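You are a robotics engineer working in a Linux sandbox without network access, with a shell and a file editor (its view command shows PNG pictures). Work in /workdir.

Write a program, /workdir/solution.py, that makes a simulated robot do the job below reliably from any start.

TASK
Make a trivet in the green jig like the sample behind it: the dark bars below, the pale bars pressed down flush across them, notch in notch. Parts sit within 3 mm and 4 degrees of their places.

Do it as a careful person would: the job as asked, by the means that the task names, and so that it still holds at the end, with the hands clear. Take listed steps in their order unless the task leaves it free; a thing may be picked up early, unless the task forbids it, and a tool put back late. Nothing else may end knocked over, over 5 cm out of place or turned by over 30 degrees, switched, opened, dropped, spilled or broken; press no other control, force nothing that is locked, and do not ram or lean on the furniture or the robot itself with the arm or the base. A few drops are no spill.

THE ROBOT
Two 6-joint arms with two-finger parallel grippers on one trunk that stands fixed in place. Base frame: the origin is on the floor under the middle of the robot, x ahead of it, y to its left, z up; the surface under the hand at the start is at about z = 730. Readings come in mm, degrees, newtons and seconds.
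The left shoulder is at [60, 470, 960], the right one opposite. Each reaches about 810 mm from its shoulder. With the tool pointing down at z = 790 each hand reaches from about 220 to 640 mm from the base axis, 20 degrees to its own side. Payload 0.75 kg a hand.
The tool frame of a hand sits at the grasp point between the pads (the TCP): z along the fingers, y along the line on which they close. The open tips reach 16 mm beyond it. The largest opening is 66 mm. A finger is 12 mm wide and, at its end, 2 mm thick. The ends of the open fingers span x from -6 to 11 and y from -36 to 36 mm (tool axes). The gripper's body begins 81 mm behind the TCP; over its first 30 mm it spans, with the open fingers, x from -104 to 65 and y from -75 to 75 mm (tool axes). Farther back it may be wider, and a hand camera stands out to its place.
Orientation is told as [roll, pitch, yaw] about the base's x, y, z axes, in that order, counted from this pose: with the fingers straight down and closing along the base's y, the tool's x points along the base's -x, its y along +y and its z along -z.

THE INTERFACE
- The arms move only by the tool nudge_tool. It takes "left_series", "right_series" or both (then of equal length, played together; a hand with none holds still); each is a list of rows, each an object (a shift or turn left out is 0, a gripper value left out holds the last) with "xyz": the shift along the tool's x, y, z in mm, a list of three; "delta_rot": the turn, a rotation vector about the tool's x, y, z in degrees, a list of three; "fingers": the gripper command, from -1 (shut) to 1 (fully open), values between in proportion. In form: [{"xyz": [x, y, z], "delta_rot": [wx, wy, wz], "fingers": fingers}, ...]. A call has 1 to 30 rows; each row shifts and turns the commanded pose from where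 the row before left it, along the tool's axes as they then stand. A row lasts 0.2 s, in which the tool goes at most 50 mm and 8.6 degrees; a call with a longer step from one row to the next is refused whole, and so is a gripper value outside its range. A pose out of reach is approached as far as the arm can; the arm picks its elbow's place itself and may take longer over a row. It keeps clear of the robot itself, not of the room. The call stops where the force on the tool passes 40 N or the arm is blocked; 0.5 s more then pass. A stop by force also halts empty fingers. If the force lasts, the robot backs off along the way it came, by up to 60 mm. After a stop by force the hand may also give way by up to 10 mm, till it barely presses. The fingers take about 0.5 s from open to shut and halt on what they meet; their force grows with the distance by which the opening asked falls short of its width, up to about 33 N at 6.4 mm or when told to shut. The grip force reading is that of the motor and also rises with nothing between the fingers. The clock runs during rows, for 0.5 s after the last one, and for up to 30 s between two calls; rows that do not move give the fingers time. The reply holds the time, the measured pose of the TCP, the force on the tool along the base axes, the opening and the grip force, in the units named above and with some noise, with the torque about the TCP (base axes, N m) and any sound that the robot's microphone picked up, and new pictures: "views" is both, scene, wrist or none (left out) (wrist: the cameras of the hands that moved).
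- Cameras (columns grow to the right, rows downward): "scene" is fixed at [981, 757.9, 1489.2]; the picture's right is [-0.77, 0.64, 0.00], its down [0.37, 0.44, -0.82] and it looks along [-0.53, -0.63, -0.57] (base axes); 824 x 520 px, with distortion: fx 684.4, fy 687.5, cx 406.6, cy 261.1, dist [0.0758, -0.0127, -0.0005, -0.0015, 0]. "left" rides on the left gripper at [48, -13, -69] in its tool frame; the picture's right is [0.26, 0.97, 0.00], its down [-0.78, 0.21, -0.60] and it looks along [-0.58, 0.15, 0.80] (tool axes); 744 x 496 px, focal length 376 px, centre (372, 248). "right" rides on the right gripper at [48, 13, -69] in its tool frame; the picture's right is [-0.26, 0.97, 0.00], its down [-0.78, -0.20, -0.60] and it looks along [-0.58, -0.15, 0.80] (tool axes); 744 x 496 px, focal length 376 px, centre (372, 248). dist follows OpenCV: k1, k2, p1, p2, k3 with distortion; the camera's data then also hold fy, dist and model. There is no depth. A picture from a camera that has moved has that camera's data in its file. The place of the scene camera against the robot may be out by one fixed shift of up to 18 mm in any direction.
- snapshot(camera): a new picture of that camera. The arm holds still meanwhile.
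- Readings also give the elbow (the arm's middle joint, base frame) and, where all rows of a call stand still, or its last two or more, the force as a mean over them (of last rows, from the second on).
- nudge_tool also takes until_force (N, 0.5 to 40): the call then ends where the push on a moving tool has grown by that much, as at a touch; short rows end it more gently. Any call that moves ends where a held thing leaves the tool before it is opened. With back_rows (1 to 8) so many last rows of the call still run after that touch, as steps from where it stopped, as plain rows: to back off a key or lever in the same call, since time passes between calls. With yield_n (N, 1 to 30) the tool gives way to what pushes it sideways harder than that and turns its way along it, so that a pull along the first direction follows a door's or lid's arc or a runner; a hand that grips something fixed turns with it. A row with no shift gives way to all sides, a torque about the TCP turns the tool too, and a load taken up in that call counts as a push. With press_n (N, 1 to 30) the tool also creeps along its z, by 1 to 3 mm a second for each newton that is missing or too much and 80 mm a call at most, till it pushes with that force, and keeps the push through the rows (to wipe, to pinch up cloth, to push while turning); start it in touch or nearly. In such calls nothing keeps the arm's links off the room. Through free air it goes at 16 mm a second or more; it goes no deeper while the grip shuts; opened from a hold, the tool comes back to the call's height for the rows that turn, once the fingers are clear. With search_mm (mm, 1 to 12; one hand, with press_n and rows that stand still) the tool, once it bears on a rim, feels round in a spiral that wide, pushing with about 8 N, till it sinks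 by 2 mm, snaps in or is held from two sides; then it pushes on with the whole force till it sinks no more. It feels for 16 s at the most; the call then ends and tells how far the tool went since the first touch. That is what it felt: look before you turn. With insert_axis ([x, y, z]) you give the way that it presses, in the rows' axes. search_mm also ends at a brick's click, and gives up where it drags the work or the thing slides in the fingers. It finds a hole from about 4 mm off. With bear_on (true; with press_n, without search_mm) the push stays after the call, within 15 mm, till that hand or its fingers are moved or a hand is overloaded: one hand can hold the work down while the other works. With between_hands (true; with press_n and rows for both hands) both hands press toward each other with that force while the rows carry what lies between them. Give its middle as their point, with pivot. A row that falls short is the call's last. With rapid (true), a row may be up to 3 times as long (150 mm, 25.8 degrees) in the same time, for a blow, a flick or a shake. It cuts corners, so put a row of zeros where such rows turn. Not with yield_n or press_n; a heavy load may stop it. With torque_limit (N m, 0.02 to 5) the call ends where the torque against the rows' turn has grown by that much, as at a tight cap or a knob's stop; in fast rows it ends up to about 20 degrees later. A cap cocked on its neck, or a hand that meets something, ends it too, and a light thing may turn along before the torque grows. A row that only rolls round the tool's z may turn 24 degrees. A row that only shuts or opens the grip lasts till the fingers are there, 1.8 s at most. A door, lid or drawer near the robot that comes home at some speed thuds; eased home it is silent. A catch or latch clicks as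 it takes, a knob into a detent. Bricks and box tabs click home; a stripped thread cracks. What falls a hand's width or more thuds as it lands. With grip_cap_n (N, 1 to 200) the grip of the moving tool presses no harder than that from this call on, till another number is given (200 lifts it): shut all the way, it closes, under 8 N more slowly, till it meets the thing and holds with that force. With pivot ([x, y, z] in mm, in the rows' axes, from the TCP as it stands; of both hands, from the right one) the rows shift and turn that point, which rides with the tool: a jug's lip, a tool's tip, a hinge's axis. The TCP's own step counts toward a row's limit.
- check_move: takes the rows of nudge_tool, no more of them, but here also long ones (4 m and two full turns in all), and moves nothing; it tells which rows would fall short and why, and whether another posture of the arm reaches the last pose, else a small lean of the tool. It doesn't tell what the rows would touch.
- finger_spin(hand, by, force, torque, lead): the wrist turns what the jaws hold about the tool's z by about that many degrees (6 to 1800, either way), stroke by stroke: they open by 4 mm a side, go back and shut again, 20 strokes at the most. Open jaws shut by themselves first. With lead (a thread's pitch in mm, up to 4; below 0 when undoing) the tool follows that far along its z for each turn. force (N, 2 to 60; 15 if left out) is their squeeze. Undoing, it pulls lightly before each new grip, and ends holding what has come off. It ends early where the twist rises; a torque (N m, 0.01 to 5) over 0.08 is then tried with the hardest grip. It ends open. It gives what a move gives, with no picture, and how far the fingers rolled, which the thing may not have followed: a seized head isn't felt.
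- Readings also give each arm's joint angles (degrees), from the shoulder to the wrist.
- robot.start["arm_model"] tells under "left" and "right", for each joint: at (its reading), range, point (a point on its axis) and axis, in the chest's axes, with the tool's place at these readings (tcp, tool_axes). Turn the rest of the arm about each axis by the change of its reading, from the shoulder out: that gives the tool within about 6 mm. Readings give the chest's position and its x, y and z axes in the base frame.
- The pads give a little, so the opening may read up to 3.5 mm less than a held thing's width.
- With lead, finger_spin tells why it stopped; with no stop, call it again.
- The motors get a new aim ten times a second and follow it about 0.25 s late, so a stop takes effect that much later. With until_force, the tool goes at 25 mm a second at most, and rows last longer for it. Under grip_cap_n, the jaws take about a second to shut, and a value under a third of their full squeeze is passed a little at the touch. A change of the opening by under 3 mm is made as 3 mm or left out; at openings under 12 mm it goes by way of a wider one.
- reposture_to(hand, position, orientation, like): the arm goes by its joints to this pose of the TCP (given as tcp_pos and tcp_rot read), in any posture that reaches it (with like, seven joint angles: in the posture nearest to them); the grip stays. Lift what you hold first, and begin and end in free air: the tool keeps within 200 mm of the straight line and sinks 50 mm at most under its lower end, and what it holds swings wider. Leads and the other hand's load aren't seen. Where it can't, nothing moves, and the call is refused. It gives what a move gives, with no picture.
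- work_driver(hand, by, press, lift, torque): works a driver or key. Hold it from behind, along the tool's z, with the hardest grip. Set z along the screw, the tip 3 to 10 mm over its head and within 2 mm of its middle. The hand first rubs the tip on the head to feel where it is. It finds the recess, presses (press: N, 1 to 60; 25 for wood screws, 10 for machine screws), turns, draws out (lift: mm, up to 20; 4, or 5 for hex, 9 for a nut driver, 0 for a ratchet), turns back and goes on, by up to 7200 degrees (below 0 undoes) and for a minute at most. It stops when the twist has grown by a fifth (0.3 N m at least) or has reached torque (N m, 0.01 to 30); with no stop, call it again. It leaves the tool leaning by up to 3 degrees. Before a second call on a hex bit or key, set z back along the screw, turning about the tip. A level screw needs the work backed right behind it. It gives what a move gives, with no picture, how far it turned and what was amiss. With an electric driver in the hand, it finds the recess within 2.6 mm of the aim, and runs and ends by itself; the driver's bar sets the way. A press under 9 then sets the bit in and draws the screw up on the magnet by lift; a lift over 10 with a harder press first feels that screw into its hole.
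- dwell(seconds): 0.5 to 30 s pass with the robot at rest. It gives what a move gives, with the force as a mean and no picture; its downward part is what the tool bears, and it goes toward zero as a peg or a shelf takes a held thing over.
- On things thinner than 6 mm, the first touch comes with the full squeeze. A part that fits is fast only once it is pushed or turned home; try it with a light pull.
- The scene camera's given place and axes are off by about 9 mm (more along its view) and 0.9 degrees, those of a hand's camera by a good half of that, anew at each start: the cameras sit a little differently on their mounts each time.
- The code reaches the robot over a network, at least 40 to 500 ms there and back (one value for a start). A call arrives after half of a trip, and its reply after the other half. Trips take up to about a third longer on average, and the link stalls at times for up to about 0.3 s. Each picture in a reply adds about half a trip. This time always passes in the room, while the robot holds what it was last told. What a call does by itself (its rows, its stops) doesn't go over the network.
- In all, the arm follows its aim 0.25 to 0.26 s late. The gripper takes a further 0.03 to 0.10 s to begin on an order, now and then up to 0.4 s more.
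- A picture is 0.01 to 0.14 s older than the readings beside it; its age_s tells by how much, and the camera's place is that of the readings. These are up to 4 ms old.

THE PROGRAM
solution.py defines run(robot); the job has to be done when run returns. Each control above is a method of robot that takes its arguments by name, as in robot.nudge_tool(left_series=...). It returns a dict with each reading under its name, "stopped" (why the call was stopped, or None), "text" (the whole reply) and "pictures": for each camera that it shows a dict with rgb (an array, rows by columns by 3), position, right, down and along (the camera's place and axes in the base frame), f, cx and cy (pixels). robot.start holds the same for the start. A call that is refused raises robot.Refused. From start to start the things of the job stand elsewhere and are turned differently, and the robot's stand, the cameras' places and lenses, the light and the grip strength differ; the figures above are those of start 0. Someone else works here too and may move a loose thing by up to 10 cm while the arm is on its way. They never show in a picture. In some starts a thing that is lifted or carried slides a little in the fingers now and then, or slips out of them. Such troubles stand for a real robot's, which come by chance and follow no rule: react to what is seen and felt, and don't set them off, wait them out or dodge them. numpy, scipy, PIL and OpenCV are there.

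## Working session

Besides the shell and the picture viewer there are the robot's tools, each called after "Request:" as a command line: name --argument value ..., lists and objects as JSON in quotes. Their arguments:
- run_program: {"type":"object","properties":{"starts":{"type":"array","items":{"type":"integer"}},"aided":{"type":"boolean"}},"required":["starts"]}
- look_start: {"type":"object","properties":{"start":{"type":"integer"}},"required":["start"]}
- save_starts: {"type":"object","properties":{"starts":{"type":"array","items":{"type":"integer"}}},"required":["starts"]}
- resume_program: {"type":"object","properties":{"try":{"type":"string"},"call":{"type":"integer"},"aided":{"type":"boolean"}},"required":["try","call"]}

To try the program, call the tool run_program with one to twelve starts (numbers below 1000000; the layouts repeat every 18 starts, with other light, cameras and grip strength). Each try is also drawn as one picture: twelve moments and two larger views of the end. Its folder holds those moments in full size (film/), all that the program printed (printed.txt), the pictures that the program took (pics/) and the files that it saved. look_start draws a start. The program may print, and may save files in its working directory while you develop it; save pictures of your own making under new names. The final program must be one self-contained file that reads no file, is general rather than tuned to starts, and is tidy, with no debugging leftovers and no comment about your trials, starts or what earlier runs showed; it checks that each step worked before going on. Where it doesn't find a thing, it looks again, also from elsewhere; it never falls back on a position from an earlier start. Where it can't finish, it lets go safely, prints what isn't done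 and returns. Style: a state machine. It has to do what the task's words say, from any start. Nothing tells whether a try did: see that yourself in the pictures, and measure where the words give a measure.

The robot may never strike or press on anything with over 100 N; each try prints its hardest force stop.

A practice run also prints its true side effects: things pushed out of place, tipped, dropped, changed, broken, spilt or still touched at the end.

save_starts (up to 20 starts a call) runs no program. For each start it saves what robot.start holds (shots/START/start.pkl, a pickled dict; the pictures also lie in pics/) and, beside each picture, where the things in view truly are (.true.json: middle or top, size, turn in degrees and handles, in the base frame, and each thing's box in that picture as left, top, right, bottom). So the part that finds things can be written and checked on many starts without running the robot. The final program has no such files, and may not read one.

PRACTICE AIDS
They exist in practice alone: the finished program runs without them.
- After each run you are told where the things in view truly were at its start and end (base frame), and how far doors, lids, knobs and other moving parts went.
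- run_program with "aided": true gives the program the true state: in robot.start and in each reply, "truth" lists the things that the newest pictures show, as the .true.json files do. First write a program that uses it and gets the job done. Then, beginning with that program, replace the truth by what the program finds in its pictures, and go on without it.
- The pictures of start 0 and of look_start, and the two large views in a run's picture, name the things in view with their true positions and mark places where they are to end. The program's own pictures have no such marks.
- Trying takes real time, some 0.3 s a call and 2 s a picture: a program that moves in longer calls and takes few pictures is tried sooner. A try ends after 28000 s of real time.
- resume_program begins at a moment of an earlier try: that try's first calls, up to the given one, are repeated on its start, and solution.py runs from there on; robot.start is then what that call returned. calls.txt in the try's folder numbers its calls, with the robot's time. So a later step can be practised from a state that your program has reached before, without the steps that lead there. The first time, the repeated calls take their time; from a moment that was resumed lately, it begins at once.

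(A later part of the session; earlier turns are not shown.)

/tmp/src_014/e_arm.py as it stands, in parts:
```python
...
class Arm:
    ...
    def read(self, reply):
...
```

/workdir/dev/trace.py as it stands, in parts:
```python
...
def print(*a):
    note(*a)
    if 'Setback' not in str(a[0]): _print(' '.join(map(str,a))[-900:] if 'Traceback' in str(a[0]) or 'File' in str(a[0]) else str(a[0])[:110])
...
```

```bash
cd /workdir; cat > dev/q7.py <<'EOF'
import re,glob,sys
n=0
for f in sorted(sum([glob.glob(f'/workdir/runs/{r}_*/trace.txt') for r in sys.argv[1:]],[])):
    L=open(f).read().split('\n'); head=None; seq=[]
    for l in L:
        if l.startswith('#'): head=l; seq=[]
        elif 'along' in l: seq.append(l)
        elif seq and ('inspect [' in l or 'inspect (' in l or 'Setback' in l):
            if 'dark' in head:
                n+=1
                if any(x.endswith(' 10') for x in seq) or 'PRESS' not in l:
                    print(f.split('/')[3][:3]+f.split('/')[3][9:],' '.join(head.split()[2:5]),head[head.index('tilt'):head.index('roll')],' | '.join(re.sub(r' F .*\]| #\d+','',x.strip()).replace('along ','a').replace('across ','c').replace('creep ','').replace('h ','h') for x in seq[-4:-1]),'=>',l.strip()[:40])
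            seq=[]
print(n)
EOF
python3 dev/q7.py 013 014 | grep -v 013107
```

```text
013100 left dark 190 tilt -0 off -20  a-0.4 c0.6/1.8 h3.6/4.6 | pusha-1.1 c0.7/0.8 h1.9/2.1 5 | pusha-1.2 c0.7/1.0 h1.9/1.8 10 => inspect [0.4 0.8] -> PRESS
013101 left dark 124 tilt -14 off -17  a-0.3 c0.6/0.0 h5.7/5.2 | pusha-0.7 c0.7/0.0 h2.9/3.8 5 | pusha-0.3 c1.3/-0.1 h1.1/3.0 10 => inspect [ 0.2 -0.6] -> PRESS
013101 right dark 190 tilt 14 off -23  a-0.8 c0.0/-0.6 h5.1/4.7 | pusha-0.5 c-0.6/-0.7 h2.3/2.8 5 | pusha-0.5 c-1.2/-1.0 h2.0/3.4 10 => inspect [ 0.1 -0.5] -> PRESS
013103 left dark 218 tilt -0 off -20  a-0.9 c1.9/0.1 h4.5/4.7 | pusha-1.2 c0.2/-0.1 h3.2/2.7 5 | pusha-0.9 c0.0/0.1 h3.2/2.4 10 => inspect [ 0.2 -1.1] -> PRESS
013103 left dark 124 tilt 24 off 50  a0.1 c0.1/0.1 h5.5/5.6 | pusha0.1 c2.4/0.8 h0.3/3.8 5 | pusha-0.9 c4.5/0.6 h-6.0/1.6 10 => inspect [0.3 1.7] -> PRESS
013104 left dark 124 tilt -0 off -20  pusha-1.3 c-0.2/-0.1 h5.1/5.1 4 | pusha-0.5 c-0.1/-0.0 h2.9/2.8 5 | pusha-0.4 c0.3/-0.1 h-0.5/0.2 10 => inspect [ 0.7 -0.6] -> PRESS
013104 right dark 124 tilt -24 off -51  a0.2 c0.2/1.1 h4.7/5.2 | pusha0.5 c-0.0/-1.7 h4.1/3.0 5 | pusha-0.1 c-0.6/-4.9 h0.4/-2.5 10 => inspect [ 0.2 -0.6] -> PRESS
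013105 left dark 124 tilt -0 off -20  a-0.1 c1.6/0.5 h4.8/5.3 | pusha0.0 c0.7/0.3 h3.2/3.4 5 | pusha0.2 c1.2/0.4 h-1.0/-0.2 10 => inspect [ 0.6 -0.6] -> PRESS
013105 left dark 190 tilt -14 off -17  pusha-1.2 c0.3/0.9 h6.0/4.3 4 | pusha-1.1 c0.2/1.6 h4.1/1.6 5 | pusha-0.8 c-0.1/2.2 h4.3/0.2 10 => inspect [ 0.6 -0.7] -> PRESS
013105 right dark 124 tilt 24 off 50  a-0.9 c-0.8/0.3 h4.2/5.2 | pusha-0.7 c-0.8/-2.1 h3.8/3.3 5 | pusha-0.8 c-1.0/-5.0 h1.4/-1.6 10 => inspect [0.5 1.9] -> PRESS
013106 right dark 124 tilt 24 off 50  pusha-0.8 c0.2/-1.5 h5.4/4.1 4 | pusha-1.1 c-0.3/-2.5 h4.6/2.4 5 | pusha-1.1 c-0.7/-4.8 h3.8/0.6 10 => inspect [ 0.6 -0.4] -> PRESS
013106 right dark 218 tilt -14 off -17  a-0.7 c0.0/-0.2 h3.5/3.8 | pusha-0.4 c-0.1/-0.8 h3.6/1.4 5 | pusha-0.4 c0.5/-1.6 h4.3/-0.2 10 => inspect [0.5 0.3] -> PRESS
013108 right dark 124 tilt -0 off -20  a-0.7 c-0.1/-0.2 h3.8/3.6 | pusha-0.5 c-0.4/-0.2 h2.0/2.4 5 | pusha-0.4 c-0.7/-0.2 h0.5/1.0 10 => inspect [ 0.4 -0.5] -> PRESS
013108 right dark 218 tilt -0 off -20  a-0.5 c0.2/0.5 h4.0/4.5 | pusha-0.4 c-0.3/0.5 h2.1/3.0 5 | pusha-0.2 c-0.6/0.3 h1.8/2.7 10 => inspect [ 0.4 -0.4] -> PRESS
013109 right dark 124 tilt -0 off -20  a-0.9 c-0.0/1.0 h4.5/5.7 | pusha-0.6 c-0.0/-0.2 h2.5/3.0 5 | pusha-0.4 c0.0/-0.4 h-0.7/-0.6 10 => inspect [ 0.4 -0.8] -> PRESS
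013109 right dark 190 tilt -0 off -20  a-0.3 c-0.2/-0.5 h4.8/4.4 | pusha-0.5 c-0.1/-0.3 h2.6/2.6 5 | pusha-0.6 c0.2/-1.0 h-0.1/-0.1 10 => inspect [ 0.5 -0.3] -> PRESS
013109 right dark 218 tilt -0 off -20  a-0.8 c-0.1/-1.1 h4.7/4.6 | pusha-0.7 c0.1/-0.7 h4.3/3.9 5 | pusha-0.7 c0.7/-1.5 h2.4/1.1 10 => inspect [0.2 0.6] -> PRESS
013110 left dark 190 tilt 24 off 14  a-0.6 c0.6/0.3 h4.9/6.3 | pusha-0.6 c0.1/0.9 h4.0/1.5 5 | pusha-0.5 c-0.7/2.0 h4.1/-0.5 10 => inspect [ 0.2 -0.2] -> PRESS
013111 left dark 218 tilt 32 off 12  pusha-1.6 c0.7/1.0 h5.6/2.3 4 | pusha-1.8 c0.3/1.6 h5.6/1.1 5 | pusha-1.6 c-1.4/3.2 h7.9/-2.5 10 => inspect [ 0.2 -0.6] -> PRESS
014107 left dark 124 tilt -0 off -20  pusha-1.4 c0.5/0.3 h5.2/5.2 4 | pusha-1.6 c0.3/0.2 h5.2/5.9 5 | pusha-0.5 c0.4/0.0 h2.3/3.4 10 => inspect [ 0.4 -0.5] -> PRESS
014107 left dark 190 tilt -14 off -17  a-0.4 c-0.0/-0.3 h5.2/5.4 | pusha-0.5 c0.4/0.5 h3.9/1.3 5 | pusha-0.6 c0.1/1.7 h2.0/-1.4 10 => inspect [0.6 0.1] -> PRESS
014107 right dark 124 tilt -14 off -17  a-1.1 c-0.5/-0.7 h5.4/5.7 | pusha-0.8 c-0.0/-0.8 h4.8/4.5 5 | pusha-0.7 c0.0/-1.8 h3.4/1.7 10 => inspect [ 0.5 -0.6] -> PRESS
014112 right dark 124 tilt 14 off -23  a-0.8 c-0.5/-0.4 h3.9/4.5 | pusha1.8 c-0.0/-0.6 h3.2/2.2 5 | pusha0.6 c-0.8/-1.1 h-1.0/-1.7 10 => inspect [ 0.5 -0.6] -> PRESS
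014114 left dark 190 tilt -14 off -17  pusha-2.1 c0.3/-0.2 h4.0/6.1 4 | pusha-1.8 c0.9/-0.0 h2.3/4.1 5 | pusha-1.6 c1.2/-0.2 h0.0/3.4 10 => inspect [0.7 0.5] -> PRESS
014115 right dark 124 tilt 24 off 50  a-0.4 c-0.9/0.1 h3.6/4.1 | pusha-1.0 c-0.9/-2.9 h2.8/1.7 5 | pusha-1.9 c-1.7/-6.6 h0.5/-2.9 10 => inspect ('table', False) -> CHOOSE
014115 right dark 124 tilt -0 off -20  a-0.2 c-0.6/-0.6 h3.8/3.8 | pusha0.2 c-0.6/-1.0 h2.2/1.9 5 | pusha0.1 c-0.5/-1.3 h0.0/-0.5 10 => inspect [ 0.3 -0.2] -> PRESS
014116 left dark 190 tilt -14 off -17  a-0.8 c0.7/-0.5 h4.7/4.9 | pusha-0.8 c0.2/0.4 h3.4/2.2 5 | pusha-0.5 c-0.7/1.4 h3.8/0.0 10 => inspect [0.1 0.3] -> PRESS
014120 left dark 124 tilt 14 off 15  a-0.4 c0.4/0.7 h4.8/4.9 | pusha0.1 c0.3/1.1 h3.4/2.6 5 | pusha0.4 c0.7/1.8 h2.7/1.1 10 => inspect [ 0.3 -0.9] -> PRESS
014120 right dark 124 tilt -0 off -20  a0.2 c0.1/0.1 h4.2/4.7 | pusha0.5 c-0.4/-0.8 h3.9/4.0 5 | pusha0.3 c-0.8/-1.4 h2.4/2.2 10 => inspect [0.3 0.8] -> PRESS
014121 left dark 190 tilt -0 off -20  a-0.4 c0.1/0.3 h3.7/3.6 | pusha-0.5 c0.3/0.0 h2.4/2.5 5 | pusha-0.3 c0.8/0.3 h0.3/1.4 10 => inspect [ 0.4 -1.3] -> PRESS
014121 left dark 218 tilt -0 off -20  pusha-0.4 c-0.2/0.8 h5.0/5.5 4 | pusha-0.5 c-0.3/1.0 h5.3/5.4 5 | pusha-0.5 c-0.1/0.6 h2.7/2.3 10 => inspect [0.2 1.4] -> PRESS
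014121 left dark 124 tilt -0 off -20  a-0.9 c0.9/0.6 h4.7/4.5 | pusha-0.0 c0.4/0.3 h2.2/2.0 5 | pusha-0.0 c1.0/0.4 h-0.6/-0.7 10 => inspect [ 0.4 -1.2] -> PRESS
014121 left dark 190 tilt -14 off -17  a-0.5 c-0.1/-0.3 h3.9/5.8 | pusha-0.5 c0.0/0.9 h4.3/2.2 5 | pusha-0.4 c-0.6/1.6 h3.5/-0.4 10 => inspect [0.3 0.6] -> PRESS
014122 left dark 124 tilt -0 off -20  a0.1 c0.5/-0.2 h5.1/5.3 | pusha-0.5 c0.8/0.3 h2.6/3.2 5 | pusha-0.7 c0.9/0.3 h0.3/0.7 10 => inspect [ 0.8 -0.1] -> PRESS
014122 right dark 124 tilt -24 off -51  a0.1 c-0.0/0.0 h4.9/5.5 | pusha0.3 c-0.8/-2.7 h4.3/3.8 5 | pusha0.3 c-1.0/-6.1 h3.8/1.4 10 => inspect [0.3 0.2] -> PRESS
127
```

```bash
cd /workdir; ls; ls src dev runs | head -100; wc -l src/*.py
```

```text
__pycache__
dev
pics
runs
shots
solution.py
src
start0
dev:
ba0.py
ba1.py
ba2.py
ba3.pkl
ba3b.pkl
base0.py
base1.py
bev0.py
c1.py
c2.py
c3.py
c4.py
c5.py
c6.py
c7.py
c8.py
cams3.pkl
dbg.py
drop.py
ed.py
err0.py
err1.py
err3.pkl
fit0.py
g1.py
g2.py
g3.py
g4.py
ins.py
insp.py
k1.py
k2.py
k3.py
k4.py
k5.py
kin0.py
lib.py
mis.py
mk
mont.py
mount.pkl
p1.py
p2.py
p3.py
probe_base.py
py
q1.py
q2.py
q3.py
q4.py
q5.py
q6.py
q7.py
snap.py
sum.py
sv.py
sv2.py
sv3.py
sv4.py
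sv_prep.py
t1.py
t2.py
t3.py
t4.py
t5.py
t6.py
t7.py
t8.py
t9.py
trace.py
v1.py
vis0.py

runs:
002_start0
003_start3
004_start8
005_start8
006_start8
007_start8
008_start0
008_start17
008_start8
009_start19
009_start23
009_start27
010_start38
010_start39
010_start40
010_start42
010_start43
010_start46
010_start47
010_start48
010_start49
010_start50
010_start51
010_start52
012_start50
  101 src/a_head.py
  100 src/b_shapes.py
  191 src/c_pictures.py
   84 src/d_belief.py
  272 src/e_arm.py
  161 src/f_world.py
  217 src/g_search.py
  302 src/h_plans.py
  539 src/i_job.py
 1967 total
```

```bash
cd /workdir; cat src/a_head.py src/b_shapes.py src/c_pictures.py
```

```text
"""Builds the cross-lap trivet in the green jig.

Lengths are in mm and angles in radians. Poses are 4 x 4 matrices in the base frame.
"""
import contextlib
import enum
import itertools
from collections import namedtuple

import cv2
import numpy as np
from scipy.spatial import ConvexHull
from scipy.spatial.transform import Rotation

DEG = np.pi / 180
SIDES = ("left", "right")
TABLE, GREEN, WHITE, DARK, PALE, BLACK = range(6)
HIDDEN = -1

TABLE_Z = 730.0
PLATE_HALF = np.array([127.7, 111.8])
PLATE_HEIGHT = 12.0
HOLDER_HEIGHT = 8.2
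PITCH = 38.0
BAR_WIDTH, BAR_HEIGHT = 14.0, 18.0
NOTCH_WIDTH, NOTCH_CHAMFER = 15.0, 1.5
LANE_LENGTHS = (124.0, 190.0, 218.0, 190.0, 124.0)
FINGERTIP = np.array([3.7, 0.0, 16.0])
FULL_OPENING = 66.0
HAND_CORNERS = np.array([(x, y, -81) for x in (-30, 15, 58) for y in (-76, -38, 0, 38, 76)]
                        + [(x, y, -48) for x in (-24, 31) for y in (-42, 42)]
                        + [(-104, y, -97) for y in (-24, 24)] + [(48, 0, -64), FINGERTIP], float)
CHEST_FRONT, CHEST_TOP = 174.0, 850.0


# ---------------------------------------------------------------- poses

def turn(vector):
    return cv2.Rodrigues(np.asarray(vector, float))[0]


def turn_vector(rotation):
    return Rotation.from_matrix(rotation).as_rotvec()


def pose(rotation=np.eye(3), place=(0, 0, 0)):
    result = np.eye(4)
    result[:3, :3], result[:3, 3] = rotation, place
    return result


def flat_pose(x, y, z, yaw=0.0):
    return pose(turn([0, 0, yaw]), (x, y, z))


def rolled(angle):
    return pose(turn([angle, 0, 0]))


def inverse(frame):
    return pose(frame[:3, :3].T, -frame[:3, :3].T @ frame[:3, 3])


def carry(frame, points):
    return np.asarray(points) @ frame[:3, :3].T + frame[:3, 3]


def nudged(frame, twist):
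    """The frame shifted by twist[:3] and turned about its own origin by twist[3:]."""
    return pose(turn(twist[3:]) @ frame[:3, :3], frame[:3, 3] + twist[:3])


def raised(frame, height):
    return pose(frame[:3, :3], frame[:3, 3] + [0, 0, height])


def backed(tool, distance):
    return tool @ pose(place=(0, 0, -distance))


def yaw_of(frame):
    return np.arctan2(frame[1, 0], frame[0, 0])


def twist_between(start, end):
    return np.r_[end[:3, 3] - start[:3, 3], turn_vector(end[:3, :3] @ start[:3, :3].T)]


def lever(arm):
    """Matrix that moves the reference point of a twist by `arm`."""
    x, y, z = arm
    result = np.eye(6)
    result[:3, 3:] = [[0, z, -y], [-z, 0, x], [y, -x, 0]]
    return result


def spread(shift, angle):
    """Six standard deviations from those of the shift (mm) and of the turn (degrees)."""
    return np.r_[np.ones(3) * shift, np.ones(3) * angle * DEG]


# ---------------------------------------------------------------- shapes

class Solid:
    """A union of convex pieces of one material, with points sampled along their edges."""

    def __init__(self, material, pieces):
        self.material = material
        self.pieces = []
        samples = []
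        for corners in map(np.array, pieces):
            planes = np.unique(ConvexHull(corners).equations.round(5) + 0.0, axis=0)
            self.pieces.append((corners, planes))
            touching = np.abs(corners @ planes[:, :3].T + planes[:, 3]) < 0.01
            for i, j in itertools.combinations(range(len(corners)), 2):
                faces = planes[touching[i] & touching[j], :3]
                if len(faces) < 2 or material == HIDDEN:
                    continue
                edge = corners[j] - corners[i]
                length = np.linalg.norm(edge)
                count = max(1, int(length))
                rank = np.arange(count)
                points = corners[i] + np.outer((rank + 0.5) / count, edge)
                shared = np.tile(np.r_[edge / length, faces[0], faces[-1]], (count, 1))
                samples.append(np.c_[points, shared, rank - count // 2])
        samples = np.vstack(samples) if samples else np.zeros((0, 13))
        self.points, self.tangents, self.face_a, self.face_b, rank = np.hsplit(samples, [3, 6, 9, 12])
        self.rank = rank[:, 0]


def block(xs, ys, zs):
    return list(itertools.product(xs, ys, zs))


def plate_solid():
    rim = ((0, -PLATE_HEIGHT), (0, -0.8), (0.8, 0))
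    return Solid(GREEN, [[(sx * (PLATE_HALF[0] - inset), sy * (PLATE_HALF[1] - inset), z)
                          for sx in (-1, 1) for sy in (-1, 1) for inset, z in rim]])


def holders_solid():
    def wall(thickness):
        return (0, 0), (thickness, 0), (thickness, HOLDER_HEIGHT), (2, HOLDER_HEIGHT), (0, HOLDER_HEIGHT - 3)

    pieces = []
    for (lane, length), sx in itertools.product(enumerate(LANE_LENGTHS), (-1, 1)):
        y, end = (lane - 2) * PITCH, length / 2 + 0.4
        pieces.append([(sx * (end + u), y + v, z) for u, z in wall(5.2) for v in (-11.5, 11.5)])
        pieces += [[(sx * x, y + sy * (7.3 + u), z) for u, z in wall(4.2) for x in (end - 8, end)]
                   for sy in (-1, 1)]
    return Solid(WHITE, pieces)


def notch_places(length):
    count = 3 if length < 150 else 5
    return (np.arange(count) - count // 2) * PITCH


def bar_solid(material, length):
    """A bar along x, about its middle, as it lies in the trivet: dark with notches up, pale with notches down."""
    faces, top, cut = (-BAR_WIDTH / 2, BAR_WIDTH / 2), BAR_HEIGHT / 2, NOTCH_CHAMFER
    notches = notch_places(length)
    pieces = [block((-length / 2, length / 2), faces, (-top, 0))]
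    for a, b in zip(np.r_[-length / 2, notches + NOTCH_WIDTH / 2], np.r_[notches - NOTCH_WIDTH / 2, length / 2]):
        profile = [(a, 0), (b, 0)]
        profile += [(a, top)] if a == -length / 2 else [(a, top - cut), (a + cut, top)]
        profile += [(b, top)] if b == length / 2 else [(b, top - cut), (b - cut, top)]
        pieces.append([(x, y, z) for x, z in profile for y in faces])
    return Solid(material, [np.array(piece) * [1, 1, 1 if material == DARK else -1] for piece in pieces])


def quarter_turn(frame):
    """The roll about a bar's length that brings its uppermost face to +z."""
    return rolled(np.round(np.arctan2(-frame[2, 1], frame[2, 2]) / (np.pi / 2)) * np.pi / 2)


def face_frame(frame):
    return frame @ quarter_turn(frame)


def is_upright(frame):
    return quarter_turn(frame)[2, 2] > 0.5


def section(frame):
    """The width and the height of a bar that lies like this."""
    return (BAR_WIDTH, BAR_HEIGHT) if abs(quarter_turn(frame)[2, 2]) > 0.5 else (BAR_HEIGHT, BAR_WIDTH)


FINGER = np.array(block((-1.2, 8.7), (0, 1.8), [16]) + block((-21.8, 20.3), (5.7, 27.4), [-42]))
KNUCKLE = np.array([(x, side, z) for x, y, z in ((16, 5, -33), (29, 6.4, -42), (33, 8, -60), (-26, 6.5, -60),
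                                                 (-19, 5, -36)) for side in (y, 32)])
FINGER_SOLIDS = {sign: (Solid(BLACK, [FINGER * [1, sign, 1]]), Solid(HIDDEN, [KNUCKLE * [1, sign, 1]]))
                 for sign in (-1, 1)}
SAMPLE_SOLID = Solid(HIDDEN, [[(130 * np.cos(a), 130 * np.sin(a), z)
                               for a in np.arange(12) * np.pi / 6 for z in (0, BAR_HEIGHT)]])
PALM_SOLID = Solid(HIDDEN, [block((-55, 65), (-80, 80), (-150, -78)), block((-110, -40), (-35, 35), (-160, -78)),
                            block((-45, 45), (-45, 45), (-240, -78))])
LINK_SOLID = Solid(HIDDEN, [block((-45, 45), (-45, 45), (-45, 350))])


# ---------------------------------------------------------------- pictures

class View:
    """One picture. Image points are kept as x / z and y / z in the camera's frame."""

    def __init__(self, camera, picture):
        self.camera = camera
        self.rgb = picture["rgb"].astype(np.float32)
        self.size = np.array(self.rgb.shape[1::-1])
        self.focal = picture["f"]
        self.scale = np.array([picture["f"], picture.get("fy", picture["f"])])
        self.centre = np.array([picture["cx"], picture["cy"]]) - 0.5
        self.distortion = picture.get("dist")
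        self.pinned = None

    def pixels(self, spots):
        if self.distortion is not None:
            k1, k2, p1, p2, k3 = self.distortion
            x, y = spots[..., 0], spots[..., 1]
            r2 = np.minimum(x * x + y * y, 2.0)
            gain = 1 + r2 * (k1 + r2 * (k2 + r2 * k3))
            spots = np.stack([x * gain + 2 * p1 * x * y + p2 * (r2 + 2 * x * x),
                              y * gain + p1 * (r2 + 2 * y * y) + 2 * p2 * x * y], -1)
        return spots * self.scale + self.centre

    def shows(self, spots, margin=5):
        pixels = self.pixels(spots)
        return ((pixels > margin) & (pixels < self.size - 1 - margin)).all(-1)

    def colours(self, spots):
        pixels = self.pixels(spots).astype(np.float32)
        return cv2.remap(self.rgb, pixels[..., 0], pixels[..., 1], cv2.INTER_LINEAR,
                         borderMode=cv2.BORDER_REPLICATE)


def told_pose(picture):
    axes = np.array([picture["right"], picture["down"], picture["along"]]).T
    return pose(Rotation.from_matrix(axes).as_matrix(), picture["position"])


def table_tints(view, eye):
    """The logarithm of the grey table's colour over its green part, in a list that is empty if little of it shows."""
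    points = carry(inverse(eye), block(np.arange(320, 760, 6), np.arange(-240, 360, 6), [TABLE_Z]))
    spots = points[:, :2] / np.maximum(points[:, 2:], 1.0)
    colours = view.colours(spots[None])[0, view.shows(spots)]
    colours = colours[(colours.min(1) > 80) & (colours.max(1) < 245)]
    tints, usual = np.log(colours / colours[:, 1:2]), np.zeros(3)
    for radius in (0.2, 0.1, 0.06, 0.04):
        near = tints[np.linalg.norm(tints - usual, axis=1) < radius]
        if len(near) < 200:
            return []
        usual = np.median(near, 0)
    return [usual]


def above(value, level, softness):
    return 0.5 + 0.5 * np.tanh((value - level) / (2 * softness))


def likeness(colours):
    """How much each colour looks like each of the materials, from 0 to 1."""
    r, g, b = np.moveaxis(colours + 8, -1, 0)
    red, yellow, light = np.log(r / g), np.log(g / b), g - 8
    green = np.maximum(above(g - r, 13, 2), above(-red, 0.24, 0.025))
    brown = above(red, 0.15, 0.035) * above(red - yellow, -0.1, 0.04) * above(-light, -120, 15)
    pale = above((r + g) / 2 - b, 23, 2.5) * above(yellow - red, 0.04, 0.03) * (1 - green)
    grey = (1 - green) * (1 - brown) * (1 - pale)
    dark = np.maximum(brown, 0.7 * above(-light, -25, 5) * (1 - green))
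    black = above(-light, -70, 8) * (1 - brown) * above(red, -0.25, 0.04)
    return np.stack([grey * above(light, 45, 8), green, grey * above(light, 90, 15), dark, pale, black], -1)


def bleached(colours):
    return above(colours[..., :2].min(-1), 247, 2)


def cast_rays(spots, things):
    """Material, depth and index of the nearest of `things` (solid, pose in the camera) at each spot."""
    rays = np.c_[spots, np.ones(len(spots))]
    depth, index = np.full(len(spots), 1e9), np.full(len(spots), -1)
    for number, (solid, frame) in enumerate(things):
        for corners, planes in solid.pieces:
            corners = carry(frame, corners)
            if corners[:, 2].max() < 1:
                continue
            near = np.arange(len(spots))
            if corners[:, 2].min() > 1:
                outline = corners[:, :2] / corners[:, 2:]
                (x0, y0), (x1, y1) = outline.min(0), outline.max(0)
                near = near[(rays[:, 0] > x0) & (rays[:, 0] < x1) & (rays[:, 1] > y0) & (rays[:, 1] < y1)]
                if not len(near):
                    continue
            normals = planes[:, :3] @ frame[:3, :3].T
            slope = normals @ rays[near].T + 1e-12
            crossing = (normals @ frame[:3, 3] - planes[:, 3])[:, None] / slope
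            enter = np.where(slope < 0, crossing, -1e9).max(0)
            leave = np.where(slope > 0, crossing, 1e9).min(0)
            hit = (enter < leave) & (enter > 0) & (enter < depth[near])
            depth[near[hit]], index[near[hit]] = enter[hit], number
    materials = np.array([solid.material for solid, _ in things] + [TABLE])
    return materials[index], depth, index


class Outline:
    """The points where the chosen things should show an edge against another material.

    A dark face at a grazing angle mirrors what lies behind it, so its edge may show anywhere across it."""

    ALIKE = ((TABLE, WHITE), (DARK, BLACK), (WHITE, PALE))

    def __init__(self, view, things, chosen, spacing=5.0):
        found = np.vstack([self.rim(view, things[number], number, spacing) for number in chosen])
        points, normals, owner = found[:, :3], found[:, 3:5], found[:, 5].astype(int)
        inner = np.array([solid.material for solid, _ in things])[owner]
        steps = np.array([-2.5, -0.2, 0.2, 2.5])[:, None, None] / view.focal
        probes = points[:, :2] / points[:, 2:] + steps * normals
        material, depth, index = (a.reshape(4, -1) for a in cast_rays(probes.reshape(-1, 2), things))
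        outer = material[2]
        keep = ((index[1] == owner) & (material[0] == inner) & (outer != inner) & (material[3] == outer)
                & (outer != HIDDEN) & (depth[2] > 0.99 * points[:, 2] - 0.5))
        for a, b in self.ALIKE:
            keep &= ~((inner == a) & (outer == b) | (inner == b) & (outer == a))
        self.view = view
        self.points, self.normals, self.owner = points[keep], normals[keep], owner[keep]
        self.inner, self.outer = inner[keep], outer[keep]
        mirror, magnification = found[keep, 6], view.focal / self.points[:, 2]
        self.sharp = mirror == 0
        self.tolerance = np.hypot(1.1, (0.35 + mirror) * magnification)

    @staticmethod
    def rim(view, thing, number, spacing):
        solid, frame = thing
        eye = inverse(frame)[:3, 3] - solid.points
        facing_a, facing_b = (eye * solid.face_a).sum(1), (eye * solid.face_b).sum(1)
        points = carry(frame, solid.points)
        on_rim = (facing_a * facing_b < 0) & (points[:, 2] > 15)
        squareness = (np.maximum(facing_a, facing_b) / np.linalg.norm(eye, axis=1))[on_rim]
        mirror = BAR_HEIGHT * squareness * ((solid.material == DARK) & (squareness > 0.025) & (squareness < 0.2))
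        points = points[on_rim]
        spots = points[:, :2] / points[:, 2:]

        def in_picture(directions):
            directions = directions[on_rim] @ frame[:3, :3].T
            return (directions[:, :2] - spots * directions[:, 2:]) / points[:, 2:]

        along = in_picture(solid.tangents)
        stretch = np.linalg.norm(along, axis=1) + 1e-9
        normals = along[:, ::-1] * [-1, 1] / stretch[:, None]
        normals *= np.sign((normals * in_picture(solid.face_a + solid.face_b)).sum(1))[:, None]
        stride = np.clip(np.round(spacing / (stretch * view.focal)), 1, 30)
        keep = view.shows(spots) & (solid.rank[on_rim] % stride == 0)
        return np.c_[points, normals, np.full(len(points), number), mirror][keep]

    def sensitivity(self, camera):
        """Pixels that each point moves along its normal per twist about the camera, in base axes."""
        depth = self.points[:, 2:]
        slope = np.c_[self.normals, -(self.normals * self.points[:, :2]).sum(1, keepdims=True) / depth]
        slope = slope / depth * self.view.focal @ camera[:3, :3].T
        return np.c_[slope, np.cross(self.points @ camera[:3, :3].T, slope)]

    def seek(self, reach):
        """Offset in pixels and quality of the best matching edge within `reach` of each point."""
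        count = len(self.points)
        if not count:
            return np.zeros(0), np.zeros(0)
        reach = (np.ones(count) * reach)[:, None]
        widest = int(np.ceil(reach.max()))
        steps = np.arange(-widest - 4.0, widest + 5.0)
        normals = self.normals[:, None] / self.view.focal
        line = (self.points[:, :2] / self.points[:, 2:])[:, None] + steps[:, None] * normals
        sideways = normals[..., ::-1] * [1, -1]
        colours = sum(self.view.colours(line + k * sideways) for k in (-1, 0, 1)) / 3
        rows, like = np.arange(count), likeness(colours)
        inside, outside = like[rows, :, self.inner], like[rows, :, self.outer]
        finger, wood = self.inner == BLACK, np.isin(self.inner, (DARK, PALE))
        glare, shadow = 0.4 * like[..., TABLE], 0.7 * (1 - inside) * above(-colours[..., 1], -55, 8)
        inside[wood], outside[wood] = np.maximum(inside, glare)[wood], np.maximum(outside, shadow)[wood]
        washed_out = bleached(colours) * (self.inner == PALE)[:, None]
        inside, outside = np.maximum(inside, 0.9 * washed_out), outside * (1 - 0.5 * washed_out)
        outside[finger] = above(colours[finger, :, 1], 70, 8)
        fitting = (inside[:, 1:-7] + inside[:, 2:-6]) * (outside[:, 6:-2] + outside[:, 7:-1]) / 4
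        contrast = np.linalg.norm(colours[:, 4:-2] - colours[:, 2:-4], axis=2)
        before, here, after = contrast[:, :-2], contrast[:, 1:-1], contrast[:, 2:]
        steps = steps[4:-4]
        quality = fitting * (here >= before) * (here >= after) * here / (here + 25) * (np.abs(steps) <= reach)
        best = (quality * np.exp(-0.5 * (steps / (reach + 1)) ** 2)).argmax(1)
        before, here, after, quality = (a[rows, best] for a in (before, here, after, quality))
        fraction = np.clip(0.5 * (before - after) / np.minimum(before - 2 * here + after, -1e-6), -0.5, 0.5)
        return steps[best] + fraction, np.where(quality > 0.15, quality, 0.0)
```

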